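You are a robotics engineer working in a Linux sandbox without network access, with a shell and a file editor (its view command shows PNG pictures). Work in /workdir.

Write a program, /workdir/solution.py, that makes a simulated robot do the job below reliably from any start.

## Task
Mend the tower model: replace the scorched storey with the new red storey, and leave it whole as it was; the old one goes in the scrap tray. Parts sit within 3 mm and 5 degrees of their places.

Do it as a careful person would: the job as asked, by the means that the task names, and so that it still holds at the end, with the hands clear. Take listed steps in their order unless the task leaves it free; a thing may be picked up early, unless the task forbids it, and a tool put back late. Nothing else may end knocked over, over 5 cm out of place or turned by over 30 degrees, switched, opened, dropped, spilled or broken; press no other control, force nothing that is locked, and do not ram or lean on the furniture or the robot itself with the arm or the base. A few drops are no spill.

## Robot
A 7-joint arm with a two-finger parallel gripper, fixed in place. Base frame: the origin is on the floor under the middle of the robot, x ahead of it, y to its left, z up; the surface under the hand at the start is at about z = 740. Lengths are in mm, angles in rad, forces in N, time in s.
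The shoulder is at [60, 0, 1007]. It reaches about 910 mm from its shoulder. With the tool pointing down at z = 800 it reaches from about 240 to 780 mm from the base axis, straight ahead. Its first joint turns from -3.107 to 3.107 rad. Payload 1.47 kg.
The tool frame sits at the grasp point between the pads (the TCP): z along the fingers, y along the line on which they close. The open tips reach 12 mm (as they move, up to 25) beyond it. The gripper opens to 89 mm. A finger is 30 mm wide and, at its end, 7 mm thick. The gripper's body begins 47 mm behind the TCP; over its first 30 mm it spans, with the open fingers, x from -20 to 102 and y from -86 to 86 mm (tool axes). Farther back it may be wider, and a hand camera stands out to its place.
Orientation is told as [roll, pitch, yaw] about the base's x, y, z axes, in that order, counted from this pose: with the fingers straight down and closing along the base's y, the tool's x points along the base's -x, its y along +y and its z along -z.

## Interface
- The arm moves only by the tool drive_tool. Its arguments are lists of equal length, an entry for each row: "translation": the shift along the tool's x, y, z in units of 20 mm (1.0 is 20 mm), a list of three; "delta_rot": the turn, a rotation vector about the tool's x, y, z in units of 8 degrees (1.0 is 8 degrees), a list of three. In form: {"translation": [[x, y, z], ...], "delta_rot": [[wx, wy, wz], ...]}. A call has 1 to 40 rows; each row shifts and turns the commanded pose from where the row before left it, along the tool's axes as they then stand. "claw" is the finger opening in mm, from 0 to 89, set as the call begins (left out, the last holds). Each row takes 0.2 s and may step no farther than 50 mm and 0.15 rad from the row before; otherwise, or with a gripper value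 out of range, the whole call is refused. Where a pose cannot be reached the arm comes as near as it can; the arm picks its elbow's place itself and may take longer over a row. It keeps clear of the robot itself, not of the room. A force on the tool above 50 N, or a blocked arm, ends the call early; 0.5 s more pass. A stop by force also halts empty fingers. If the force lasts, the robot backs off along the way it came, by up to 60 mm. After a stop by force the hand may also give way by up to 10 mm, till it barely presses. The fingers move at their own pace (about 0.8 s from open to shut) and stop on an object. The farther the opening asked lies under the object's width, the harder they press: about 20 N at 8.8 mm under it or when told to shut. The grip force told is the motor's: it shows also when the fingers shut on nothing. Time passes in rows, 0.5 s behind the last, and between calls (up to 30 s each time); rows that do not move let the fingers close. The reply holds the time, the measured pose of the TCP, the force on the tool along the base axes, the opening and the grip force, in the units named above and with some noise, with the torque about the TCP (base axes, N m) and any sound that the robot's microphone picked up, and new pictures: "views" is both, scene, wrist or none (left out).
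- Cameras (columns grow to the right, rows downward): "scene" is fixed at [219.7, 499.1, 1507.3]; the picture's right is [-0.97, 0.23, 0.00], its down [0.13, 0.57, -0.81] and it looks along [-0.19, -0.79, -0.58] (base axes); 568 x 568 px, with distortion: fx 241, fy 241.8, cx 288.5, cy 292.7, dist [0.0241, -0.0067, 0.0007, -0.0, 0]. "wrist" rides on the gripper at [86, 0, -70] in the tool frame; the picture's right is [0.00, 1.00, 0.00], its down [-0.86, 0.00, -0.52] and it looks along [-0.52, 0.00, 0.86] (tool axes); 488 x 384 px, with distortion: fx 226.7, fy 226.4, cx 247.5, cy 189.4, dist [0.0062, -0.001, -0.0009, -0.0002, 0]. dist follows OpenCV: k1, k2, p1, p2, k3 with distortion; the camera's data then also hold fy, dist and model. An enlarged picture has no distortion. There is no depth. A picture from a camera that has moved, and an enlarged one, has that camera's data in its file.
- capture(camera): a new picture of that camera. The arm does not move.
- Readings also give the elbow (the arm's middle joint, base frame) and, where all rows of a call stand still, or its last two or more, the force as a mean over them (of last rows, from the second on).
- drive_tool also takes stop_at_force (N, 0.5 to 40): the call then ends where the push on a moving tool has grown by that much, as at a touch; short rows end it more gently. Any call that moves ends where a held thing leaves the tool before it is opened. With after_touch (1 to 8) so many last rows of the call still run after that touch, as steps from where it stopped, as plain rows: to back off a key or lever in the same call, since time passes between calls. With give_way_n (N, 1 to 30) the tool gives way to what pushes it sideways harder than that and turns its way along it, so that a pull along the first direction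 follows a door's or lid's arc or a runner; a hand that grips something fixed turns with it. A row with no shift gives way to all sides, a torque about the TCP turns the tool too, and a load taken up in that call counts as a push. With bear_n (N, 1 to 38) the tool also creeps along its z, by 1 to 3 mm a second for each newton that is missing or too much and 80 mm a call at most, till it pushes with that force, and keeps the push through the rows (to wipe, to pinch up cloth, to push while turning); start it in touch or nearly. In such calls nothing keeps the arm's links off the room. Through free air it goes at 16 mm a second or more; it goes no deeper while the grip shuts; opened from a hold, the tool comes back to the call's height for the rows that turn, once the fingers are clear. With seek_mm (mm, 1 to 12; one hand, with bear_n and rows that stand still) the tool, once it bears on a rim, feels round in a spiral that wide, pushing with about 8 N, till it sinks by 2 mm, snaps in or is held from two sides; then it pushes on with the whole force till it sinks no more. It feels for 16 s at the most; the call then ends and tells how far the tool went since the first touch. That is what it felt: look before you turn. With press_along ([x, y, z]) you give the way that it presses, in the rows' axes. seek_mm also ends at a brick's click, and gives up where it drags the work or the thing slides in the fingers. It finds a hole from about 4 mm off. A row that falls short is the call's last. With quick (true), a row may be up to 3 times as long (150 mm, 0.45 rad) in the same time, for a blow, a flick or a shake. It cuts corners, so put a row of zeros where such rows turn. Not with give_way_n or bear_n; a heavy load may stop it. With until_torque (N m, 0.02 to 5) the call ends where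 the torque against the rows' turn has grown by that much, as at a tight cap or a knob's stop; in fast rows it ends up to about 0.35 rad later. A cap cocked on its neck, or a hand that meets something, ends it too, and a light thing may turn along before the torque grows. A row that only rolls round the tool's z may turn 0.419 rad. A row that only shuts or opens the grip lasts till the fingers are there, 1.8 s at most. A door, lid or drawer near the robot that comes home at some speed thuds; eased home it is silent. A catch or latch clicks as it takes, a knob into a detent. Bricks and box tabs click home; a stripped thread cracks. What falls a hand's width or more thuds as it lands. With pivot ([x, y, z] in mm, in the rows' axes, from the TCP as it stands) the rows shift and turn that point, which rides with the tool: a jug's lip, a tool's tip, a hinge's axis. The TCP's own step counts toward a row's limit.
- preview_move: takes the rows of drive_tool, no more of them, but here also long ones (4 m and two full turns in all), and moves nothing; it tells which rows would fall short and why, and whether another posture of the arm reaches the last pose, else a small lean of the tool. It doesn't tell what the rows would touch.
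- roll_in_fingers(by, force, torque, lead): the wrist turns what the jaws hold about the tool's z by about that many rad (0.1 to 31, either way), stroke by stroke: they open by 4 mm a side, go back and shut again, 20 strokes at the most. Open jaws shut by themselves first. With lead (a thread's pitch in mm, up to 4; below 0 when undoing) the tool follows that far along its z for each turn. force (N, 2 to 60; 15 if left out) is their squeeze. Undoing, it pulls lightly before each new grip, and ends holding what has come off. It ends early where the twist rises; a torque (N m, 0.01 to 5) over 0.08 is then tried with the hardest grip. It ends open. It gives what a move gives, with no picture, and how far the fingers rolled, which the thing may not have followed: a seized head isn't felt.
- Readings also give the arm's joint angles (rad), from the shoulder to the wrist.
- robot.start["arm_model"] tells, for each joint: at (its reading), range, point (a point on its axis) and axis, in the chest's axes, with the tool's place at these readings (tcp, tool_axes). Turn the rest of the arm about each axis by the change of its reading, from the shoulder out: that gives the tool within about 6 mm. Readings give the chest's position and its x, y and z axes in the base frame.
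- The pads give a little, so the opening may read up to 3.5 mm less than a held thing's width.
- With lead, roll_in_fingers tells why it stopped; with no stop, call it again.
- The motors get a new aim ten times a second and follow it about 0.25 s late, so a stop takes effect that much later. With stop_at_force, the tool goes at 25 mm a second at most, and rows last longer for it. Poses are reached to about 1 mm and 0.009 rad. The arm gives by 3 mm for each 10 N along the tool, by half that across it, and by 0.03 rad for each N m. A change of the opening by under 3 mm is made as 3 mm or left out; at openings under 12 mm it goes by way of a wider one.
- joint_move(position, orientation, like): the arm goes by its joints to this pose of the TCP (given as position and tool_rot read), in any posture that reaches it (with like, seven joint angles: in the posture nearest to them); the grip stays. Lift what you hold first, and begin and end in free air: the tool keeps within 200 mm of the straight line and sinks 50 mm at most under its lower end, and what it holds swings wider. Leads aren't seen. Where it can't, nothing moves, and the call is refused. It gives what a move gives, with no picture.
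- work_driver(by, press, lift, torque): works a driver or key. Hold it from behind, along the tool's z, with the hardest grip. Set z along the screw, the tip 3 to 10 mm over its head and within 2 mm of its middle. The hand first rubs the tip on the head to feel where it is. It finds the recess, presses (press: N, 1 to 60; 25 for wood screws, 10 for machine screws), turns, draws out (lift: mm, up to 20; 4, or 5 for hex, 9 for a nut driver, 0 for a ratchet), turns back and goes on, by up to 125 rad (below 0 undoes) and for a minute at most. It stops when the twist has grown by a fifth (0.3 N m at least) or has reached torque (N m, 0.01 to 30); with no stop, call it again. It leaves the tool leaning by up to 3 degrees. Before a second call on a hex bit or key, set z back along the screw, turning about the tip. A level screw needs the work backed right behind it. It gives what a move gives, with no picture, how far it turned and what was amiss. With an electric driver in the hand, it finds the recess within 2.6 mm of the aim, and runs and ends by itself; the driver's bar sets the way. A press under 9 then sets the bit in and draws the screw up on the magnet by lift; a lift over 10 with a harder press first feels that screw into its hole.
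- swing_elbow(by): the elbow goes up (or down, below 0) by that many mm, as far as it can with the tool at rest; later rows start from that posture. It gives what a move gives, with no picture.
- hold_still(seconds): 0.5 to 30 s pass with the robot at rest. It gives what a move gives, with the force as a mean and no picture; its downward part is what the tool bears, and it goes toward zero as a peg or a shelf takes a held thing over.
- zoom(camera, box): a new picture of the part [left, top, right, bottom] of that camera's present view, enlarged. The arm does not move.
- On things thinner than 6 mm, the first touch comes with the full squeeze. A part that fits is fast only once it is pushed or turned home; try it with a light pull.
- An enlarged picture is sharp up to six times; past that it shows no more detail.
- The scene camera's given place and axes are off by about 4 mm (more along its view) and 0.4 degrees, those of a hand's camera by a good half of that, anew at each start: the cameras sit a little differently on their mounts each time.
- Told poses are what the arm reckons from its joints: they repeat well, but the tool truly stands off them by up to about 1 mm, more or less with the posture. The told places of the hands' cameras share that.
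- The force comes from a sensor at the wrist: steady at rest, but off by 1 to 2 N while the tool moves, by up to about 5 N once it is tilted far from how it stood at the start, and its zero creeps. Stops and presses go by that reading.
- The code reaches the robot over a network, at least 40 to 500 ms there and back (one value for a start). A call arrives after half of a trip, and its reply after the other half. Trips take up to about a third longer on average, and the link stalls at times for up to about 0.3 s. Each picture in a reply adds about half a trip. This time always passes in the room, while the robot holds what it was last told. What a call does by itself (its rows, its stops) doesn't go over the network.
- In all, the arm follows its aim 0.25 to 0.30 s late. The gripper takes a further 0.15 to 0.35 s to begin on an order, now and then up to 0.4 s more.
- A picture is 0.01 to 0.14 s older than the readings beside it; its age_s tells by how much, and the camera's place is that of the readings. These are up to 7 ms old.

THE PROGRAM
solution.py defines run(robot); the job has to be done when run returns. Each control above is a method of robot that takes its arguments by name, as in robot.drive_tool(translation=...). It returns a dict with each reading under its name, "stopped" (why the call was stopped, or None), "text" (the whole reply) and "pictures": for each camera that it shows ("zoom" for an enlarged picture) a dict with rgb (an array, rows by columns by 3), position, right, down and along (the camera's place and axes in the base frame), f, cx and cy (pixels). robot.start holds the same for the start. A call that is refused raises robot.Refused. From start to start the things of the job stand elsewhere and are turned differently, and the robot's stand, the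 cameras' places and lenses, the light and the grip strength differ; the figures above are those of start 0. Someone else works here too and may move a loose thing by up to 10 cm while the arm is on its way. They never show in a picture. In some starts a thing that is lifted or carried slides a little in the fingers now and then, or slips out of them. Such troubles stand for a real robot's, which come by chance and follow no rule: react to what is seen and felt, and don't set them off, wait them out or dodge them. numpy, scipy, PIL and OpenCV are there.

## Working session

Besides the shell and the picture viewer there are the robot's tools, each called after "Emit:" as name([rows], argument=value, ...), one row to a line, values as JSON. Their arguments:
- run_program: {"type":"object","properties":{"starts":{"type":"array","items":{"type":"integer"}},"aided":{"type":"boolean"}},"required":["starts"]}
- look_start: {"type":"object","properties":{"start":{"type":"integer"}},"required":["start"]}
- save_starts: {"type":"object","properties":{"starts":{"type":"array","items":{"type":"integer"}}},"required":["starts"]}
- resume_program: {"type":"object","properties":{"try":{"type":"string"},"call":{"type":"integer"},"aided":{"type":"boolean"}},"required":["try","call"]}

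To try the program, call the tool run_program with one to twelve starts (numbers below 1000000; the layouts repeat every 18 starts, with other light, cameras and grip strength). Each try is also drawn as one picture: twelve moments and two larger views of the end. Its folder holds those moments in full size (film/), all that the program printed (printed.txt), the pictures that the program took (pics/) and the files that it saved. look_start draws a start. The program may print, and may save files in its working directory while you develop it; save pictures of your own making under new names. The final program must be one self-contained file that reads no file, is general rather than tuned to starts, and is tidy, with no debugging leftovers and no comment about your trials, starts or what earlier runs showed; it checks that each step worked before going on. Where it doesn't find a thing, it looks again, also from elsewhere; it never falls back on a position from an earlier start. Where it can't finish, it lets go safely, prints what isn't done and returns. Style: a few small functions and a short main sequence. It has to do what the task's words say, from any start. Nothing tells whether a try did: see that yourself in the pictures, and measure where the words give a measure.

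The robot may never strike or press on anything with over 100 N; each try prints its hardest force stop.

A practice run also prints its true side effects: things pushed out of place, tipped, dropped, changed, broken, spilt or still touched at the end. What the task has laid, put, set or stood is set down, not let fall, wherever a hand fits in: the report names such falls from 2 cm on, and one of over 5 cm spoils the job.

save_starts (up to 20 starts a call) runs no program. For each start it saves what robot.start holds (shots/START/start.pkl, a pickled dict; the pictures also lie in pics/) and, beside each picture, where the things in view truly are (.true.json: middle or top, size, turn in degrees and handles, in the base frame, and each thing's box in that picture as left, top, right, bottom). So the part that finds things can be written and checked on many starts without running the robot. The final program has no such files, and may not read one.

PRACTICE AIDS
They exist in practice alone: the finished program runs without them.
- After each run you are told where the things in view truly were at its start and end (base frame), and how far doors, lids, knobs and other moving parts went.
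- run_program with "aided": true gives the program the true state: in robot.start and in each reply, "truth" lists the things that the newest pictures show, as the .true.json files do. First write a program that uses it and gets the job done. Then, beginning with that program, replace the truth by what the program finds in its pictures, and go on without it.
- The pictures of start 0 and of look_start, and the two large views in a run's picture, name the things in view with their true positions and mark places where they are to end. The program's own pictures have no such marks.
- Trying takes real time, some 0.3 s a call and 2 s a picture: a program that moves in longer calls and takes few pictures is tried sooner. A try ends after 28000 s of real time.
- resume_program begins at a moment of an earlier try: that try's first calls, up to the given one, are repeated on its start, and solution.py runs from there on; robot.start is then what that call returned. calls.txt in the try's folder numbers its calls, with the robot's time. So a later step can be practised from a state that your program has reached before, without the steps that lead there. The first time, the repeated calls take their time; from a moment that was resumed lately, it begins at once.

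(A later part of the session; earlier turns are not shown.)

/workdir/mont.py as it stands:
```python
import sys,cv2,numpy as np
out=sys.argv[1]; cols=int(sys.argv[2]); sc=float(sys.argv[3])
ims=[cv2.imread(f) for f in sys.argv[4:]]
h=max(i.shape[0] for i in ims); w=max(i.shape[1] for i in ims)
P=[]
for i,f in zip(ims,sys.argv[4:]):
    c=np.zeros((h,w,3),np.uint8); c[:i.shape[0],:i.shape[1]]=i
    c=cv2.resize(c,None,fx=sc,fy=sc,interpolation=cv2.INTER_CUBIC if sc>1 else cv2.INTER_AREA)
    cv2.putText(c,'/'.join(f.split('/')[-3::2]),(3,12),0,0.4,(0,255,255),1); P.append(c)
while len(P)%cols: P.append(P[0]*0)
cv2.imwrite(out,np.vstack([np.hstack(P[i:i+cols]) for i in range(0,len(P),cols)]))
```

Emit:
run_program(starts=[6,7,8,9,10,11,12,13,14,15,16,17], aided=true)

```text
start 6: the program ran to its end; ended at 276 s after 149 calls; force stops 0; side effects: none; picture: runs/006_start6/film.png
truly, at the start (base frame, mm): grey storey middle [569.0, -357.0, 775.0], turned -135.0 degrees; red storey middle [738.0, -186.0, 759.0], turned -81.0 degrees; cream storey middle [566.0, -354.0, 837.0], turned -135.0 degrees; yellow storey middle [569.0, -357.0, 868.0], turned -135.0 degrees; blue storey middle [566.0, -354.0, 899.0], turned -135.0 degrees; white storey middle [569.0, -357.0, 930.0], turned -135.0 degrees; model roof middle [569.0, -357.0, 964.0], turned -135.0 degrees; scorched storey middle [569.0, -357.0, 806.0], turned -135.0 degrees; scrap tray top [375.0, -629.0, 744.0], turned -135.0 degrees
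truly, at the end (base frame, mm): grey storey middle [569.0, -358.0, 775.0], turned -135.0 degrees; red storey middle [569.0, -358.0, 806.0], turned -135.0 degrees; cream storey middle [566.0, -354.0, 837.0], turned -135.0 degrees; yellow storey middle [569.0, -357.0, 868.0], turned -135.0 degrees; blue storey middle [565.0, -354.0, 899.0], turned -135.0 degrees; white storey middle [569.0, -358.0, 930.0], turned -135.0 degrees; model roof middle [569.0, -358.0, 964.0], turned -135.0 degrees; scorched storey middle [374.0, -629.0, 763.0], turned -153.0 degrees; scrap tray top [375.0, -629.0, 744.0], turned -135.0 degrees; tower baseboard middle [569.0, -357.0, 752.0], turned -135.0 degrees
mod seat -0.6; whi seat -0.1; blu seat -0.3; yel seat 0.1; cre seat 0.0; sco seat 0.7; red seat -0.1; cre seat -0.4; yel seat -0.8; blu seat -0.2; whi seat -0.7; mod seat 0.1;

start 7: the program ran to its end; ended at 286 s after 149 calls; force stops 0; side effects: none; picture: runs/006_start7/film.png
truly, at the start (base frame, mm): grey storey middle [499.0, -428.0, 775.0], turned -135.0 degrees; red storey middle [600.0, -279.0, 759.0], turned 173.0 degrees; cream storey middle [495.0, -424.0, 837.0], turned -135.0 degrees; yellow storey middle [499.0, -428.0, 868.0], turned -135.0 degrees; blue storey middle [495.0, -424.0, 899.0], turned -135.0 degrees; white storey middle [499.0, -428.0, 930.0], turned -135.0 degrees; model roof middle [498.0, -428.0, 964.0], turned -135.0 degrees; scorched storey middle [499.0, -428.0, 806.0], turned -135.0 degrees; scrap tray top [304.0, -700.0, 744.0], turned -135.0 degrees
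truly, at the end (base frame, mm): grey storey middle [499.0, -428.0, 775.0], turned -135.0 degrees; red storey middle [499.0, -428.0, 806.0], turned -135.0 degrees; cream storey middle [496.0, -425.0, 837.0], turned -135.0 degrees; yellow storey middle [500.0, -428.0, 868.0], turned -135.0 degrees; blue storey middle [496.0, -425.0, 899.0], turned -135.0 degrees; white storey middle [499.0, -428.0, 930.0], turned -135.0 degrees; model roof middle [500.0, -428.0, 964.0], turned -135.0 degrees; scorched storey middle [304.0, -700.0, 763.0], turned -161.0 degrees; scrap tray top [304.0, -700.0, 744.0], turned -135.0 degrees; tower baseboard middle [499.0, -428.0, 752.0], turned -135.0 degrees
mod seat -0.4; whi seat 0.1; blu seat -0.3; yel seat 0.3; cre seat -0.3; sco seat 0.5; red seat -0.3; cre seat 0.2; yel seat -0.9; blu seat 0.1; whi seat -0.6; mod seat 0.0;

start 8: the program ran to its end; ended at 264 s after 153 calls; force stops 0; side effects: none; picture: runs/006_start8/film.png
truly, at the start (base frame, mm): grey storey middle [499.0, -357.0, 775.0], turned -135.0 degrees; red storey middle [542.0, -128.0, 759.0], turned 54.0 degrees; cream storey middle [495.0, -354.0, 837.0], turned -135.0 degrees; yellow storey middle [499.0, -357.0, 868.0], turned -135.0 degrees; blue storey middle [495.0, -354.0, 899.0], turned -135.0 degrees; white storey middle [499.0, -357.0, 930.0], turned -135.0 degrees; model roof middle [498.0, -357.0, 964.0], turned -135.0 degrees; scorched storey middle [499.0, -357.0, 806.0], turned -135.0 degrees; scrap tray top [304.0, -629.0, 744.0], turned -135.0 degrees
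truly, at the end (base frame, mm): grey storey middle [499.0, -357.0, 775.0], turned -135.0 degrees; red storey middle [500.0, -357.0, 806.0], turned -135.0 degrees; cream storey middle [496.0, -354.0, 837.0], turned -135.0 degrees; yellow storey middle [500.0, -357.0, 868.0], turned -135.0 degrees; blue storey middle [496.0, -353.0, 899.0], turned -135.0 degrees; white storey middle [500.0, -357.0, 930.0], turned -135.0 degrees; model roof middle [500.0, -357.0, 964.0], turned -135.0 degrees; scorched storey middle [304.0, -629.0, 763.0], turned -159.0 degrees; scrap tray top [304.0, -629.0, 744.0], turned -135.0 degrees; tower baseboard middle [499.0, -357.0, 752.0], turned -135.0 degrees
mod seat -0.5; whi seat -0.5; blu seat 0.5; yel seat -0.6; cre seat -0.1; sco seat 0.3; MOVED red storey [ 542. -128.  740.] [588.0, -122.0, 760.0] 65.0
MOVED red storey [ 588. -122.  740.] [639.0, -118.0, 759.0] 67.0
red seat 2.0; cre seat -0.4; yel seat -0.1; blu seat -0.3; whi seat -0.7; mod seat -0.2;

start 9: the program ran to its end; ended at 261 s after 155 calls; force stops 0; side effects: none; picture: runs/006_start9/film.png
truly, at the start (base frame, mm): grey storey middle [499.0, -357.0, 775.0], turned -135.0 degrees; red storey middle [614.0, -259.0, 759.0], turned 58.0 degrees; cream storey middle [495.0, -354.0, 837.0], turned -135.0 degrees; yellow storey middle [499.0, -357.0, 868.0], turned -135.0 degrees; blue storey middle [495.0, -354.0, 899.0], turned -135.0 degrees; white storey middle [499.0, -357.0, 930.0], turned -135.0 degrees; model roof middle [498.0, -357.0, 964.0], turned -135.0 degrees; scorched storey middle [499.0, -357.0, 806.0], turned -135.0 degrees; scrap tray top [304.0, -629.0, 744.0], turned -135.0 degrees; tower baseboard middle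 [499.0, -357.0, 752.0], turned -135.0 degrees
truly, at the end (base frame, mm): grey storey middle [499.0, -356.0, 775.0], turned -135.0 degrees; red storey middle [500.0, -356.0, 806.0], turned -135.0 degrees; cream storey middle [496.0, -353.0, 837.0], turned -135.0 degrees; yellow storey middle [499.0, -357.0, 868.0], turned -135.0 degrees; blue storey middle [496.0, -353.0, 899.0], turned -135.0 degrees; white storey middle [499.0, -356.0, 930.0], turned -135.0 degrees; model roof middle [498.0, -357.0, 964.0], turned -135.0 degrees; scorched storey middle [305.0, -629.0, 763.0], turned -158.0 degrees; tower baseboard middle [499.0, -357.0, 752.0], turned -135.0 degrees
mod seat 0.4; whi seat -0.1; blu seat -0.2; yel seat 0.8; SLID cream storey [  2.03553391  -0.03553391 -28.1       ]
cre seat 0.2; sco seat 0.4; SLID red storey [ -1.9   2.3 -28.1]
red seat 0.6; cre seat -1.4; yel seat -0.2; MOVED blue storey [ 287.53553391 -314.53553391  740.        ] [254.0, -359.0, 759.0] -134.0
MOVED blue storey [ 257.596699   -362.47329185  740.        ] [251.0, -364.0, 759.0] -134.0
blu seat -0.8; whi seat -0.3; mod seat 0.1;

start 10: the program crashed; ended at 149 s after 79 calls; force stops 1, the hardest at 50 N; side effects: flats worn was dropped, not set down; scorched storey was let fall 6 cm into its place; picture: runs/006_start10/film.png
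truly, at the start (base frame, mm): grey storey middle [499.0, -357.0, 775.0], turned -135.0 degrees; red storey middle [651.0, -244.0, 759.0], turned 99.0 degrees; cream storey middle [495.0, -354.0, 837.0], turned -135.0 degrees; yellow storey middle [499.0, -357.0, 868.0], turned -135.0 degrees; blue storey middle [495.0, -354.0, 899.0], turned -135.0 degrees; white storey middle [499.0, -357.0, 930.0], turned -135.0 degrees; model roof middle [498.0, -357.0, 964.0], turned -135.0 degrees; scorched storey middle [499.0, -357.0, 806.0], turned -135.0 degrees; scrap tray top [304.0, -629.0, 744.0], turned -135.0 degrees
truly, at the end (base frame, mm): grey storey middle [499.0, -356.0, 775.0], turned -135.0 degrees; red storey middle [651.0, -244.0, 759.0], turned 99.0 degrees; cream storey middle [199.0, -395.0, 759.0], turned -135.0 degrees; blue storey middle [284.0, -311.0, 759.0], turned -135.0 degrees; model roof middle [349.0, -441.0, 762.0], turned -133.0 degrees; scorched storey middle [421.0, -506.0, 758.0], turned -2.0 degrees; scrap tray top [304.0, -629.0, 744.0], turned -135.0 degrees; tower baseboard middle [499.0, -357.0, 752.0], turned -135.0 degrees; scrap tray middle [304.0, -629.0, 754.0], turned -135.0 degrees; leaflet middle [878.0, -480.0, 873.0], turned -116.0 degrees
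mod seat -0.2; whi seat 0.4; SLID blue storey [  1.63553391  -1.23553391 -28.4       ]
blu seat 0.6; SLID yellow storey [  2.3  -0.5 -28.3]
yel seat 0.6; cre seat 5.8; LOST scorched storey {'name': 'scorched storey', 'centre': [412.0, -503.0, 763.0], 'size': [54.0, 80.0, 39.0], 'yaw': 9.0, 'tilt': 165, 'foot_top_z': [732.0, 794.0]} [341.2, -649.9, 800.3]
MOVED scorched storey [ 412. -503.  732.] [421.0, -506.0, 758.0] -2.0
Traceback (most recent call last):
  File "solution.py", line 41, in run
    try: main(a,T)
         ~~~~^^^^^
  File "solution.py", line 90, in main
    carry('scorched storey',tray,az(tray)+np.pi,-0.35); a.go([*a.p[:2],880],tilt=-0.35); a.go(at(100,-100,880),Y)
    ~~~~~^^^^^^^^^^^^^^^^^^^^^^^^^^^^^^^^^^^^^^^^^^^^^
  File "solution.py", line 84, in carry
    if pick(n,tilt) and put(n,p,yaw,tilt): return
       ~~~~^^^^^^^^
  File "solution.py", line 64, in pick
    if T[n]['tilt']>30: raise Exception('tumbled')
                        ^^^^^^^^^^^^^^^^^^^^^^^^^^
Exception: tumbled

start 11: the program ran to its end; ended at 330 s after 171 calls; force stops 0; side effects: none; picture: runs/006_start11/film.png
truly, at the start (base frame, mm): grey storey middle [569.0, -357.0, 775.0], turned -135.0 degrees; red storey middle [620.0, -163.0, 759.0], turned 74.0 degrees; cream storey middle [566.0, -354.0, 837.0], turned -135.0 degrees; yellow storey middle [569.0, -357.0, 868.0], turned -135.0 degrees; blue storey middle [566.0, -354.0, 899.0], turned -135.0 degrees; white storey middle [569.0, -357.0, 930.0], turned -135.0 degrees; model roof middle [569.0, -357.0, 964.0], turned -135.0 degrees; scorched storey middle [569.0, -357.0, 806.0], turned -135.0 degrees; scrap tray top [375.0, -629.0, 744.0], turned -135.0 degrees
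truly, at the end (base frame, mm): grey storey middle [569.0, -357.0, 775.0], turned -135.0 degrees; red storey middle [570.0, -357.0, 806.0], turned -135.0 degrees; cream storey middle [566.0, -353.0, 837.0], turned -135.0 degrees; yellow storey middle [570.0, -357.0, 868.0], turned -135.0 degrees; blue storey middle [566.0, -353.0, 899.0], turned -135.0 degrees; white storey middle [569.0, -357.0, 930.0], turned -135.0 degrees; model roof middle [569.0, -357.0, 964.0], turned -135.0 degrees; scorched storey middle [375.0, -629.0, 763.0], turned -154.0 degrees; tower baseboard middle [569.0, -357.0, 752.0], turned -135.0 degrees
mod seat -0.8; whi seat 0.2; LOST blue storey {'name': 'blue storey', 'centre': [354.0, -310.0, 759.0], 'size': [54.0, 90.0, 39.0], 'yaw': -138.0, 'tilt': 0, 'foot_top_z': [740.0, 779.0]} [355.8, -314.6, 801.6]
blu seat -0.1; yel seat -0.2; cre seat -0.2; sco seat -0.9; red seat -2.5; cre seat 1.0; yel seat 0.8; blu seat 0.1; whi seat -0.4; LOST model roof {'name': 'model roof', 'centre': [429.0, -442.0, 762.0], 'size': [54.0, 88.0, 44.0], 'yaw': -137.0, 'tilt': 0, 'foot_top_z': [740.0, 784.0]} [569.4, -357.6, 994.2]
mod seat 2.2;

start 12: the program ran to its end; ended at 252 s after 149 calls; force stops 0; side effects: none; picture: runs/006_start12/film.png
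truly, at the start (base frame, mm): grey storey middle [569.0, -428.0, 775.0], turned -135.0 degrees; red storey middle [613.0, -269.0, 759.0], turned -161.0 degrees; cream storey middle [566.0, -424.0, 837.0], turned -135.0 degrees; yellow storey middle [569.0, -428.0, 868.0], turned -135.0 degrees; blue storey middle [566.0, -424.0, 899.0], turned -135.0 degrees; white storey middle [569.0, -428.0, 930.0], turned -135.0 degrees; model roof middle [569.0, -428.0, 964.0], turned -135.0 degrees; scorched storey middle [569.0, -428.0, 806.0], turned -135.0 degrees; scrap tray top [375.0, -700.0, 744.0], turned -135.0 degrees
truly, at the end (base frame, mm): grey storey middle [569.0, -428.0, 775.0], turned -135.0 degrees; red storey middle [570.0, -428.0, 806.0], turned -135.0 degrees; cream storey middle [566.0, -425.0, 837.0], turned -135.0 degrees; yellow storey middle [569.0, -428.0, 868.0], turned -135.0 degrees; blue storey middle [564.0, -425.0, 899.0], turned -135.0 degrees; white storey middle [568.0, -428.0, 930.0], turned -135.0 degrees; model roof middle [568.0, -428.0, 964.0], turned -135.0 degrees; scorched storey middle [374.0, -700.0, 763.0], turned -156.0 degrees; scrap tray top [375.0, -700.0, 744.0], turned -135.0 degrees; tower baseboard middle [569.0, -428.0, 752.0], turned -135.0 degrees
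mod seat -0.2; whi seat -0.2; blu seat 0.4; yel seat -0.6; cre seat -0.6; sco seat -0.4; red seat 0.1; cre seat -0.7; yel seat 3.9; blu seat 0.4; whi seat 0.0; mod seat 3.9;

start 13: the program ran to its end; ended at 273 s after 149 calls; force stops 0; side effects: none; picture: runs/006_start13/film.png
truly, at the start (base frame, mm): grey storey middle [499.0, -357.0, 775.0], turned -135.0 degrees; red storey middle [382.0, -181.0, 759.0], turned 32.0 degrees; cream storey middle [495.0, -354.0, 837.0], turned -135.0 degrees; yellow storey middle [499.0, -357.0, 868.0], turned -135.0 degrees; blue storey middle [495.0, -354.0, 899.0], turned -135.0 degrees; white storey middle [499.0, -357.0, 930.0], turned -135.0 degrees; model roof middle [498.0, -357.0, 964.0], turned -135.0 degrees; scorched storey middle [499.0, -357.0, 806.0], turned -135.0 degrees; scrap tray top [304.0, -629.0, 744.0], turned -135.0 degrees
truly, at the end (base frame, mm): grey storey middle [498.0, -358.0, 775.0], turned -135.0 degrees; red storey middle [498.0, -358.0, 806.0], turned -135.0 degrees; cream storey middle [495.0, -355.0, 837.0], turned -135.0 degrees; yellow storey middle [499.0, -359.0, 868.0], turned -135.0 degrees; blue storey middle [496.0, -355.0, 899.0], turned -135.0 degrees; white storey middle [499.0, -358.0, 930.0], turned -135.0 degrees; model roof middle [499.0, -358.0, 964.0], turned -135.0 degrees; scorched storey middle [303.0, -629.0, 763.0], turned -159.0 degrees; tower baseboard middle [498.0, -358.0, 752.0], turned -135.0 degrees
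mod seat -0.6; whi seat 0.1; blu seat -0.3; yel seat 0.3; cre seat -0.4; sco seat -0.4; red seat 0.3; cre seat 0.0; yel seat 0.3; blu seat -0.1; whi seat -0.1; mod seat 0.1;

start 14: the program ran to its end; ended at 241 s after 149 calls; force stops 0; side effects: none; picture: runs/006_start14/film.png
truly, at the start (base frame, mm): grey storey middle [499.0, -357.0, 775.0], turned -135.0 degrees; red storey middle [611.0, -252.0, 759.0], turned 17.0 degrees; cream storey middle [495.0, -354.0, 837.0], turned -135.0 degrees; yellow storey middle [499.0, -357.0, 868.0], turned -135.0 degrees; blue storey middle [495.0, -354.0, 899.0], turned -135.0 degrees; white storey middle [499.0, -357.0, 930.0], turned -135.0 degrees; model roof middle [498.0, -357.0, 964.0], turned -135.0 degrees; scorched storey middle [499.0, -357.0, 806.0], turned -135.0 degrees; scrap tray top [304.0, -629.0, 744.0], turned -135.0 degrees
truly, at the end (base frame, mm): grey storey middle [498.0, -357.0, 775.0], turned -135.0 degrees; red storey middle [498.0, -357.0, 806.0], turned -135.0 degrees; cream storey middle [494.0, -353.0, 837.0], turned -134.0 degrees; yellow storey middle [498.0, -357.0, 868.0], turned -134.0 degrees; blue storey middle [495.0, -353.0, 899.0], turned -134.0 degrees; white storey middle [499.0, -357.0, 930.0], turned -135.0 degrees; model roof middle [499.0, -357.0, 964.0], turned -135.0 degrees; scorched storey middle [304.0, -629.0, 763.0], turned -159.0 degrees; tower baseboard middle [499.0, -357.0, 752.0], turned -135.0 degrees
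mod seat -0.6; whi seat -0.4; blu seat -0.2; yel seat -0.6; cre seat -0.2; sco seat 0.4; red seat 0.0; cre seat 7.5; yel seat 7.7; blu seat 7.1; whi seat 0.5; mod seat -0.6;

start 15: the program crashed; ended at 150 s after 77 calls; force stops 1, the hardest at 50 N; side effects: flats base was pushed out of place; flats worn was dropped, not set down; scorched storey was let fall 8 cm into its place; picture: runs/006_start15/film.png
truly, at the start (base frame, mm): grey storey middle [534.0, -463.0, 775.0], turned -135.0 degrees; red storey middle [621.0, -195.0, 759.0], turned 123.0 degrees; cream storey middle [530.0, -460.0, 837.0], turned -135.0 degrees; yellow storey middle [534.0, -463.0, 868.0], turned -135.0 degrees; blue storey middle [530.0, -460.0, 899.0], turned -135.0 degrees; white storey middle [534.0, -463.0, 930.0], turned -135.0 degrees; model roof middle [534.0, -463.0, 964.0], turned -135.0 degrees; scorched storey middle [534.0, -463.0, 806.0], turned -135.0 degrees; scrap tray top [339.0, -735.0, 744.0], turned -135.0 degrees
truly, at the end (base frame, mm): grey storey middle [569.0, -424.0, 775.0], turned -158.0 degrees; red storey middle [621.0, -195.0, 759.0], turned 123.0 degrees; cream storey middle [147.0, -587.0, 759.0], turned -135.0 degrees; yellow storey middle [237.0, -506.0, 759.0], turned -135.0 degrees; blue storey middle [318.0, -418.0, 759.0], turned -135.0 degrees; white storey middle [393.0, -311.0, 759.0], turned -122.0 degrees; model roof middle [440.0, -476.0, 762.0], turned -106.0 degrees; scorched storey middle [468.0, -619.0, 758.0], turned -19.0 degrees; scrap tray top [339.0, -735.0, 744.0], turned -135.0 degrees; scrap tray middle [339.0, -735.0, 754.0], turned -135.0 degrees; tower baseboard middle [569.0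, -424.0, 752.0], turned -158.0 degrees; leaflet middle [880.0, -539.0, 873.0], turned -150.0 degrees
mod seat 0.1; whi seat 0.6; blu seat -0.4; yel seat -0.3; cre seat 0.3; LOST scorched storey {'name': 'scorched storey', 'centre': [444.0, -601.0, 758.0], 'size': [54.0, 80.0, 39.0], 'yaw': -35.0, 'tilt': 169, 'foot_top_z': [732.0, 784.0]} [379.5, -737.1, 804.7]
MOVED scorched storey [ 444. -601.  732.] [468.0, -619.0, 759.0] -21.0
Traceback (most recent call last):
  File "solution.py", line 41, in run
    try: main(a,T)
         ~~~~^^^^^
  File "solution.py", line 90, in main
    carry('scorched storey',tray,az(tray)+np.pi,-0.35); a.go([*a.p[:2],880],tilt=-0.35); a.go(at(100,-100,880),Y)
    ~~~~~^^^^^^^^^^^^^^^^^^^^^^^^^^^^^^^^^^^^^^^^^^^^^
  File "solution.py", line 84, in carry
    if pick(n,tilt) and put(n,p,yaw,tilt): return
       ~~~~^^^^^^^^
  File "solution.py", line 64, in pick
    if T[n]['tilt']>30: raise Exception('tumbled')
                        ^^^^^^^^^^^^^^^^^^^^^^^^^^
Exception: tumbled

start 16: the program ran to its end; ended at 284 s after 151 calls; force stops 0; side effects: none; picture: runs/006_start16/film.png
truly, at the start (base frame, mm): grey storey middle [534.0, -322.0, 775.0], turned -135.0 degrees; red storey middle [669.0, -245.0, 759.0], turned -155.0 degrees; cream storey middle [530.0, -318.0, 837.0], turned -135.0 degrees; yellow storey middle [534.0, -322.0, 868.0], turned -135.0 degrees; blue storey middle [530.0, -318.0, 899.0], turned -135.0 degrees; white storey middle [534.0, -322.0, 930.0], turned -135.0 degrees; model roof middle [534.0, -322.0, 964.0], turned -135.0 degrees; scorched storey middle [534.0, -322.0, 806.0], turned -135.0 degrees; scrap tray top [339.0, -594.0, 744.0], turned -135.0 degrees
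truly, at the end (base frame, mm): grey storey middle [533.0, -322.0, 775.0], turned -135.0 degrees; red storey middle [533.0, -321.0, 806.0], turned -135.0 degrees; cream storey middle [530.0, -317.0, 837.0], turned -135.0 degrees; yellow storey middle [534.0, -322.0, 868.0], turned -135.0 degrees; blue storey middle [531.0, -319.0, 899.0], turned -135.0 degrees; white storey middle [534.0, -323.0, 930.0], turned -135.0 degrees; model roof middle [534.0, -322.0, 964.0], turned -135.0 degrees; scorched storey middle [339.0, -595.0, 763.0], turned -155.0 degrees; scrap tray top [339.0, -594.0, 744.0], turned -135.0 degrees; tower baseboard middle [534.0, -322.0, 752.0], turned -135.0 degrees
mod seat -0.3; whi seat 0.3; blu seat -0.4; yel seat 0.3; cre seat 0.0; sco seat 0.2; red seat -1.1; SLID cream storey [  1.03553391  -2.13553391 -27.9       ]
cre seat 0.5; yel seat 7.5; SLID blue storey [  1.13553391  -1.73553391 -27.1       ]
blu seat -0.2; whi seat -0.4; mod seat 0.3;

start 17: the program ran to its end; ended at 282 s after 149 calls; force stops 0; side effects: none; picture: runs/006_start17/film.png
truly, at the start (base frame, mm): grey storey middle [569.0, -428.0, 775.0], turned -135.0 degrees; red storey middle [529.0, -259.0, 759.0], turned -128.0 degrees; cream storey middle [566.0, -424.0, 837.0], turned -135.0 degrees; yellow storey middle [569.0, -428.0, 868.0], turned -135.0 degrees; blue storey middle [566.0, -424.0, 899.0], turned -135.0 degrees; white storey middle [569.0, -428.0, 930.0], turned -135.0 degrees; model roof middle [569.0, -428.0, 964.0], turned -135.0 degrees; scorched storey middle [569.0, -428.0, 806.0], turned -135.0 degrees; scrap tray top [375.0, -700.0, 744.0], turned -135.0 degrees
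truly, at the end (base frame, mm): grey storey middle [568.0, -428.0, 775.0], turned -135.0 degrees; red storey middle [568.0, -428.0, 806.0], turned -135.0 degrees; cream storey middle [572.0, -423.0, 844.0], turned -135.0 degrees; yellow storey middle [695.0, -285.0, 758.0], turned 5.0 degrees; blue storey middle [755.0, -242.0, 758.0], turned 27.0 degrees; white storey middle [745.0, -367.0, 758.0], turned 83.0 degrees; model roof middle [614.0, -290.0, 765.0], turned 54.0 degrees; scorched storey middle [374.0, -700.0, 763.0], turned -156.0 degrees; scrap tray top [375.0, -700.0, 744.0], turned -135.0 degrees; tower baseboard middle [569.0, -428.0, 752.0], turned -135.0 degrees
mod seat -0.1; whi seat -0.9; blu seat -0.3; yel seat 0.5; cre seat -0.3; sco seat 0.4; red seat 0.5; cre seat 7.7; yel seat 15.8; blu seat 22.5; whi seat -10.0; mod seat -10.0;
```

```bash
cd /workdir; for s in 10 15; do echo == $s; tail -21 runs/006_start$s/moves.txt | cut -c1-235; done; echo; grep -B8 -A4 'left the tool' runs/006_start11/moves.txt | cut -c1-235
```

```text
== 10
 [ 201.8 -398.7  878. ] 2.356 -> 119.2 [201.7, -398.0, 878.6] [0.0, 0.002, 2.355] F [-0.1, 0.6, -0.3] [-0.08, -0.02, 0.0] op 72.0 0.0 None [-1.559, -0.037, 0.328, 2.354, 0.017, 0.82, -0.456] []
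 [ 499. -356.  878.] 2.356 -> 121.6 [499.4, -356.3, 878.5] [0.001, 0.345, 2.36] F [0.0, 0.6, -0.6] [-0.11, -0.02, 0.0] op 75.9 0.0 None [-1.162, 0.267, 0.492, 2.136, -0.36, 0.445, 0.375] []
hover scorched storey [ 499. -356.  867.] 2.356 -> 122.5 [498.3, -355.8, 867.5] [0.001, 0.347, 2.36] F [0.0, 0.7, 0.0] [-0.11, -0.02, -0.02] op 75.9 0.0 None [-1.15, 0.284, 0.475, 2.149, -0.384, 0.417, 0.393] []
   TRUE scorched storey [499.0, -356.0, 806.0] -135.0 0 [787.0, 826.0] rel [-26.8  -0.4  75.9] 75.9 0.0 122.5
 [ 499. -356.  818.] 2.356 -> 124.0 [498.9, -355.5, 818.9] [0.001, 0.347, 2.36] F [-0.2, 0.6, -0.1] [-0.08, -0.03, -0.01] op 75.9 0.0 None [-1.066, 0.387, 0.367, 2.157, -0.511, 0.307, 0.497] []
shut [ 499. -356.  818.] 2.356 -> 126.1 [498.2, -355.8, 818.8] [0.001, 0.347, 2.358] F [-0.3, 0.3, -0.1] [-0.1, -0.04, -0.02] op 54.0 27.9 None [-1.068, 0.387, 0.367, 2.157, -0.511, 0.305, 0.499] [('mean force', [-0.39, 0.33, -0.11])]
lift [ 499. -356.  833.] 2.356 -> 127.5 [498.7, -355.5, 833.6] [0.001, 0.347, 2.36] F [-0.2, 0.7, -1.0] [-0.12, -0.04, -0.01] op 54.0 27.7 None [-1.089, 0.354, 0.398, 2.157, -0.469, 0.339, 0.464] []
lifted scorched storey [ 499. -356.  858.] 2.356 -> 129.0 [499.0, -355.7, 858.1] [0.001, 0.347, 2.358] F [0.0, 0.6, -0.8] [-0.09, -0.02, -0.02] op 54.0 27.5 None [-1.121, 0.302, 0.44, 2.152, -0.4, 0.394, 0.408] [('mean force', [-0.11, 
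   TRUE scorched storey [500.0, -355.0, 846.0] -135.0 0 [826.0, 866.0] rel [-10.7  -1.2  30.3] 54.0 27.5 129.0
 [ 304. -629.  858.] 1.941 -> 131.2 [410.7, -478.7, 858.5] [-0.005, 0.355, 2.171] F [0.0, 0.6, -0.1] [-0.1, 0.0, -0.01] op 0.0 12.0 stopped in row 6: the held thing left the tool; the commanded pose is now the measured one [-1.319, 0.3
over scorched storey [ 304. -629.  800.] 1.941 -> 133.3 [341.2, -649.9, 800.3] [-0.005, 0.352, 2.173] F [0.1, 0.6, 0.0] [-0.08, 0.0, -0.02] op 0.0 22.4 None [-1.442, 0.826, 0.333, 1.496, -0.286, 0.522, -0.059] []
   TRUE scorched storey [412.0, -503.0, 763.0] 9.0 165 [732.0, 794.0] rel [ -99.5 -141.4   36.9] 0.0 22.4 133.3
 [ 304. -629. 1040.] 1.941 -> 135.4 [340.1, -649.6, 987.0] [-0.007, 0.089, 2.169] F [0.0, 0.7, -0.3] [-0.11, -0.02, 0.0] op 80.4 0.2 None [-1.227, 1.07, 0.286, 0.372, -0.234, 1.627, -0.148] [('out of reach, approached as far as the arm
lost [ 428.3 -286.3 1100. ] 2.356 -> 138.5 [379.6, -283.2, 1023.9] [0.028, 0.082, 2.584] F [0.2, 0.7, 0.0] [-0.1, 0.03, 0.0] op 80.4 0.0 None [-1.15, -0.26, 0.389, 2.149, 0.096, 1.152, -0.246] []
   TRUE scorched storey [412.0, -503.0, 763.0] 9.0 165 [732.0, 794.0] rel [119.4 160.8 307.3] 80.4 0.0 138.5
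 [ 412. -503. 1100.] 4.869 -> 143.8 [410.8, -485.5, 1039.1] [0.033, 0.253, -1.293] F [0.1, 0.9, 0.2] [-0.13, 0.01, 0.02] op 76.4 0.0 None [-1.075, 0.899, 0.3, 0.48, -0.108, 2.002, -2.738] [('out of reach, approached as far as the arm c
hover scorched storey [ 412. -503.  812.] 4.869 -> 146.2 [424.0, -505.7, 795.8] [0.031, 0.26, -1.293] F [0.2, 0.6, 0.3] [-0.09, 0.01, 0.01] op 76.4 0.0 stopped in row 8: the force on the tool passed its limit at 50 N (the readings are 
   TRUE scorched storey [421.0, -506.0, 758.0] -2.0 169 [732.0, 784.0] rel [-15.9  -4.9  61.7] 76.4 0.0 146.2
 [ 421. -506.  822.] 4.677 -> 147.6 [419.6, -503.8, 821.4] [0.045, 0.272, -1.483] F [0.1, 1.1, -0.1] [-0.16, 0.01, 0.0] op 76.4 0.0 None [-1.182, 0.878, 0.281, 1.171, -0.045, 1.33, -2.613] [('stops so far', '1, the hardest at 50 N')]
hover scorched storey [ 421. -506.  812.] 4.677 -> 148.6 [420.1, -504.5, 811.8] [0.045, 0.272, -1.482] F [0.3, 0.6, 0.1] [-0.1, 0.03, 0.01] op 76.4 0.1 None [-1.18, 0.894, 0.278, 1.173, -0.047, 1.314, -2.616] [('stops so far', '1, the 
   TRUE scorched storey [421.0, -506.0, 758.0] -2.0 169 [732.0, 784.0] rel [-23.   -2.7  76.4] 76.4 0.1 148.6
== 15
 [ 151.3 -590.3  878. ] 2.356 -> 120.3 [151.3, -589.3, 877.5] [0.0, 0.002, 2.356] F [0.0, 0.0, -0.1] [0.01, 0.0, 0.0] op 72.3 0.0 None [-1.41, 0.504, -0.009, 1.618, 0.007, 1.018, -0.635] []
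 [ 533. -464.  878.] 2.356 -> 124.0 [531.8, -463.7, 879.0] [-0.004, 0.351, 2.356] F [0.5, -0.3, -0.5] [0.03, 0.05, 0.01] op 76.5 0.0 None [-0.869, 0.513, 0.103, 1.731, -0.089, 0.55, 0.065] []
hover scorched storey [ 533. -464.  867.] 2.356 -> 125.7 [533.1, -463.7, 867.7] [-0.004, 0.351, 2.356] F [0.7, -0.3, -0.4] [0.05, 0.09, 0.0] op 76.5 0.1 None [-0.864, 0.532, 0.099, 1.735, -0.091, 0.527, 0.068] []
   TRUE scorched storey [533.0, -464.0, 806.0] -135.0 0 [787.0, 826.0] rel [-27.6   0.6  75.8] 76.5 0.1 125.7
 [ 533. -464.  818.] 2.356 -> 127.2 [532.8, -463.4, 818.5] [-0.004, 0.351, 2.356] F [0.4, -0.1, -0.7] [0.0, 0.03, 0.01] op 76.5 0.0 None [-0.85, 0.616, 0.082, 1.756, -0.099, 0.422, 0.077] []
shut [ 533. -464.  818.] 2.356 -> 129.3 [533.0, -463.1, 818.5] [-0.004, 0.351, 2.356] F [0.5, -0.3, -0.5] [0.03, 0.06, 0.01] op 54.1 26.7 None [-0.85, 0.616, 0.082, 1.758, -0.101, 0.421, 0.077] [('mean force', [0.46, -0.2, -0.48])]
lift [ 533. -464.  833.] 2.356 -> 130.6 [532.8, -463.5, 833.3] [-0.005, 0.351, 2.356] F [0.4, -0.2, -1.2] [0.02, 0.04, 0.01] op 54.1 26.3 None [-0.853, 0.59, 0.086, 1.752, -0.094, 0.454, 0.072] []
lifted scorched storey [ 533. -464.  858.] 2.356 -> 132.2 [533.2, -463.0, 858.7] [-0.004, 0.351, 2.356] F [0.2, -0.2, -1.0] [0.02, 0.02, 0.01] op 54.1 26.3 None [-0.855, 0.545, 0.089, 1.742, -0.086, 0.506, 0.066] [('mean force', [0.35,
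   TRUE scorched storey [533.0, -464.0, 847.0] -135.0 0 [827.0, 866.0] rel [-10.4   1.   30. ] 54.1 26.3 132.2
 [ 339. -735.  858.] 1.934 -> 134.6 [441.9, -590.6, 858.7] [-0.002, 0.351, 2.155] F [0.6, 0.1, -0.5] [-0.02, 0.06, 0.0] op 0.0 19.3 stopped in row 6: the held thing left the tool; the commanded pose is now the measured one [-1.016, 0.6
over scorched storey [ 339. -735.  800.] 1.934 -> 136.9 [379.5, -737.1, 804.7] [-0.004, 0.351, 2.155] F [0.1, -0.2, -0.6] [0.01, -0.01, 0.02] op 0.0 21.7 None [-1.189, 1.361, 0.047, 0.447, 0.031, 0.99, -0.215] [('out of reach, approach
   TRUE scorched storey [444.0, -601.0, 758.0] -35.0 169 [732.0, 784.0] rel [ -98.2 -128.7   42. ] 0.0 21.7 136.9
 [ 339. -735. 1040.] 1.934 -> 138.6 [378.9, -736.8, 809.2] [-0.003, 0.349, 2.155] F [0.6, -0.1, -0.5] [0.01, 0.08, -0.01] op 80.0 0.0 None [-1.189, 1.37, 0.042, 0.419, 0.037, 1.012, -0.216] [('out of reach, approached as far as the arm
lost [ 463.3 -392.3 1100. ] 2.356 -> 141.5 [422.0, -370.9, 772.2] [0.15, 0.314, 2.599] F [-0.8, -1.1, 0.7] [-0.01, 0.14, -0.1] op 80.3 0.8 None [-0.674, 0.374, -0.136, 2.349, -0.241, 0.086, 0.012] []
   TRUE scorched storey [444.0, -601.0, 758.0] -35.0 169 [732.0, 784.0] rel [118.5 171.5 107.6] 80.3 0.8 141.5
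 [ 444. -601. 1100.] 4.102 -> 145.4 [443.1, -570.3, 835.8] [0.29, 0.146, -1.887] F [-0.1, 0.1, -0.1] [0.03, -0.01, -0.02] op 76.5 0.0 None [-1.588, 0.991, 0.833, 1.292, -0.445, 0.97, -2.082] []
hover scorched storey [ 444. -601.  812.] 4.102 -> 147.1 [465.1, -608.5, 748.7] [0.284, 0.129, -1.899] F [0.8, 1.4, 4.5] [0.03, 0.17, -0.02] op 78.7 1.9 stopped in row 5: the force on the tool passed its limit at 50 N (the readings are
   TRUE scorched storey [468.0, -619.0, 759.0] -21.0 165 [732.0, 785.0] rel [-11.1   1.6  16.5] 78.7 1.9 147.1
 [ 468. -619.  822.] 4.346 -> 148.9 [455.5, -596.4, 818.9] [0.223, 0.079, -1.677] F [0.2, 0.1, 0.3] [0.01, 0.03, -0.01] op 75.5 0.0 None [-1.403, 1.138, 0.75, 0.948, -0.485, 1.154, -2.316] [('stops so far', '1, the hardest at 50 N')]
hover scorched storey [ 468. -619.  812.] 4.346 -> 149.8 [457.0, -599.3, 809.2] [0.223, 0.078, -1.679] F [0.3, -0.2, 0.5] [0.04, 0.05, 0.0] op 75.5 0.2 None [-1.388, 1.166, 0.742, 0.916, -0.489, 1.152, -2.325] [('stops so far', '1, the
   TRUE scorched storey [468.0, -619.0, 758.0] -19.0 169 [732.0, 784.0] rel [-24.4  -4.   76.6] 75.5 0.2 149.8

hover blue storey [ 569.5 -356.5  960. ] 2.356 -> 55.0 [568.8, -356.5, 960.9] [0.0, -0.002, 2.353] F [-0.4, -0.3, 0.0] [0.04, -0.06, 0.0] op 76.5 0.1 None [-0.627, 0.538, 0.023, 1.323, -0.012, 1.281, 0.183] []
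   TRUE blue storey [566.0, -353.0, 899.0] -135.0 0 [880.0, 919.0] rel [ 0.7 -0.5 80.9] 76.5 0.1 55.0
 [ 569.5 -356.5  907.5] 2.356 -> 56.6 [568.4, -356.1, 907.9] [0.0, -0.004, 2.353] F [-0.1, -0.2, 0.3] [0.03, -0.03, 0.0] op 76.5 0.0 None [-0.625, 0.565, 0.017, 1.431, -0.01, 1.147, 0.183] []
shut [ 569.5 -356.5  907.5] 2.356 -> 59.7 [568.6, -356.8, 908.3] [0.0, -0.002, 2.354] F [-0.4, 0.8, 2.1] [0.01, -0.02, 0.02] op 54.1 27.6 None [-0.625, 0.567, 0.017, 1.428, -0.01, 1.148, 0.182] [('mean force', [-0.22, 0.0, 0.41])]
lift [ 569.5 -356.5  922.5] 2.356 -> 61.0 [568.2, -356.7, 922.0] [0.0, -0.002, 2.353] F [-0.3, -0.2, -0.5] [0.03, -0.05, 0.0] op 54.1 27.7 None [-0.623, 0.557, 0.016, 1.407, -0.009, 1.182, 0.182] []
lifted blue storey [ 569.5 -356.5  947.5] 2.356 -> 62.6 [568.9, -356.9, 947.4] [0.0, -0.002, 2.353] F [-0.1, 0.2, -0.4] [-0.02, -0.02, 0.0] op 54.1 27.4 None [-0.621, 0.545, 0.014, 1.351, -0.009, 1.248, 0.182] [('mean force', [-0.51, 0
   TRUE blue storey [567.0, -354.0, 939.0] -135.0 0 [919.0, 958.0] rel [ 1.7 -0.7 28.4] 54.1 27.4 62.6
 [ 356.9 -314.6  947.5] 2.356 -> 65.2 [355.6, -314.9, 947.2] [0.0, -0.002, 2.353] F [-0.8, 0.1, -0.4] [-0.01, -0.11, 0.0] op 54.1 27.5 None [-0.728, -0.101, -0.086, 2.211, -0.009, 1.031, -0.021] []
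over blue storey [ 356.9 -314.6  792.5] 2.356 -> 67.2 [355.8, -314.6, 801.6] [0.004, 0.002, 2.354] F [0.0, 0.0, 0.1] [0.0, -0.01, 0.0] op 3.5 2.0 stopped in row 6: the held thing left the tool; the commanded pose is now the measured on
   TRUE blue storey [354.0, -310.0, 759.0] -138.0 0 [740.0, 779.0] rel [ 0.3 -2.  61.6] 3.5 2.0 67.2
 [ 355.8 -314.6 1040. ] 2.356 -> 69.3 [355.6, -313.3, 1039.2] [0.005, -0.002, 2.351] F [-0.6, 0.4, -0.9] [-0.05, -0.1, 0.0] op 80.3 0.1 None [-0.686, -0.164, -0.115, 2.009, -0.024, 1.297, -0.003] []
lost [ 498.3 -286.3 1100. ] 2.356 -> 71.7 [498.4, -286.0, 1099.6] [0.004, -0.002, 2.355] F [-0.3, 0.2, 0.2] [-0.02, -0.05, 0.0] op 80.3 0.1 None [-0.564, 0.171, -0.014, 1.45, -0.002, 1.522, 0.209] []
   TRUE blue storey [354.0, -310.0, 759.0] -138.0 0 [740.0, 779.0] rel [-79.3 118.  360.2] 80.3 0.1 71.7
--
 [ 425.  -445.   993.1] 2.356 -> 284.8 [426.0, -444.4, 994.3] [0.003, 0.002, 2.351] F [-0.7, -0.7, 0.0] [0.1, -0.13, 0.0] op 76.5 0.0 None [-0.86, 0.347, -0.024, 1.515, 0.005, 1.279, -0.094] []
hover model roof [ 425. -445.  820.] 2.356 -> 287.4 [425.7, -444.6, 820.7] [0.003, 0.0, 2.351] F [-0.9, -0.6, 0.2] [0.1, -0.15, -0.01] op 76.5 0.0 None [-0.848, 0.52, -0.038, 1.773, 0.019, 0.848, -0.105] []
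   TRUE model roof [425.0, -445.0, 762.0] -135.0 0 [740.0, 784.0] rel [-0.2  0.5 80.7] 76.5 0.0 287.4
 [ 425.  -445.   767.5] 2.356 -> 288.9 [424.6, -445.1, 768.9] [0.004, 0.0, 2.353] F [-0.7, -0.8, 0.0] [0.12, -0.13, 0.0] op 76.5 0.1 None [-0.878, 0.613, -0.005, 1.791, -0.002, 0.738, -0.093] []
shut [ 425.  -445.   767.5] 2.356 -> 291.0 [424.5, -445.0, 769.0] [0.004, 0.002, 2.353] F [-0.9, -0.7, 0.2] [0.11, -0.16, 0.0] op 54.1 27.6 None [-0.88, 0.611, -0.005, 1.794, -0.002, 0.735, -0.093] [('mean force', [-0.89, -0.76, 0.17])
lift [ 425.  -445.   782.5] 2.356 -> 292.4 [425.2, -445.0, 783.5] [0.004, 0.002, 2.353] F [-0.7, -0.6, -0.6] [0.09, -0.13, 0.0] op 54.1 28.1 None [-0.876, 0.585, -0.007, 1.787, 0.0, 0.768, -0.093] []
lifted model roof [ 425.  -445.   807.5] 2.356 -> 294.0 [424.6, -444.9, 808.3] [0.004, 0.002, 2.353] F [-0.8, -0.5, -0.2] [0.08, -0.14, 0.0] op 54.1 27.7 None [-0.876, 0.538, -0.009, 1.782, 0.0, 0.82, -0.094] [('mean force', [-0.84, -0
   TRUE model roof [425.0, -445.0, 802.0] -135.0 0 [780.0, 824.0] rel [ 0.3 -0.3 28.3] 54.1 27.7 294.0
 [ 425. -445. 1012.] 2.356 -> 296.6 [424.7, -444.0, 1012.6] [0.004, 0.002, 2.351] F [-1.1, -0.8, -0.3] [0.12, -0.18, 0.0] op 43.2 0.1 stopped in row 6: the held thing left the tool; the commanded pose is now the measured one [-0.857, 0
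 [ 569.  -357.  1012.6] 2.356 -> 297.4 [432.1, -439.0, 1011.9] [0.003, 0.001, 2.355] F [-0.7, -0.3, -0.4] [0.09, -0.15, 0.01] op 0.0 22.7 stopped in row 1: the held thing left the tool; the commanded pose is now the measured one [-0.84
over model roof [ 569.  -357.   994.5] 2.356 -> 300.1 [569.4, -357.6, 994.2] [0.004, 0.002, 2.351] F [-0.5, -1.1, 0.0] [0.18, -0.09, 0.0] op 0.0 23.0 None [-0.632, 0.536, 0.031, 1.23, -0.021, 1.374, 0.19] []
   TRUE model roof [429.0, -442.0, 762.0] -137.0 0 [740.0, 784.0] rel [-39.3 158.1 254.8] 0.0 23.0 300.1
 [ 569. -357. 1040.] 2.356 -> 302.1 [568.6, -357.1, 1040.3] [0.004, 0.002, 2.351] F [-1.1, -0.5, 0.2] [0.08, -0.18, 0.0] op 80.0 0.0 None [-0.628, 0.557, 0.028, 1.07, -0.019, 1.517, 0.187] []
lost [ 498.3 -286.3 1100. ] 2.356 -> 303.5 [497.4, -285.6, 1099.9] [0.004, 0.002, 2.351] F [-1.2, -0.8, -0.4] [0.15, -0.19, -0.01] op 80.0 0.1 None [-0.606, 0.166, 0.033, 1.459, -0.01, 1.517, 0.218] []
```

```bash
cd /workdir; python3 mont.py pics/a.png 4 0.95 $(ls runs/006_start10/pics/*wrist.png | tail -n 6) $(ls runs/006_start15/pics/*wrist.png | tail -n 2) $(ls runs/006_start17/pics/*wrist.png | tail -n 1) runs/006_start5/pics/0{03,06,11}_wrist.png runs/005_start5/pics/0{05,08,13}_wrist.png 2>&1 | tail -1; ls runs/005_start5/pics | grep png | head -12 | xargs
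```

```text
AttributeError: 'NoneType' object has no attribute 'shape'
000_scene.png 000_wrist.png 004_wrist.png 006_wrist.png 011_wrist.png 014_wrist.png 018_wrist.png 022_wrist.png 027_wrist.png 030_wrist.png 034_wrist.png 038_wrist.png
```

```bash
cd /workdir; python3 mont.py pics/a.png 4 0.95 $(ls runs/006_start10/pics/*wrist.png | tail -n 6) $(ls runs/006_start15/pics/*wrist.png | tail -n 2) runs/005_start5/pics/0{04,06,11,14,18,22,27,38}_wrist.png 
```

```text
(no output)
```

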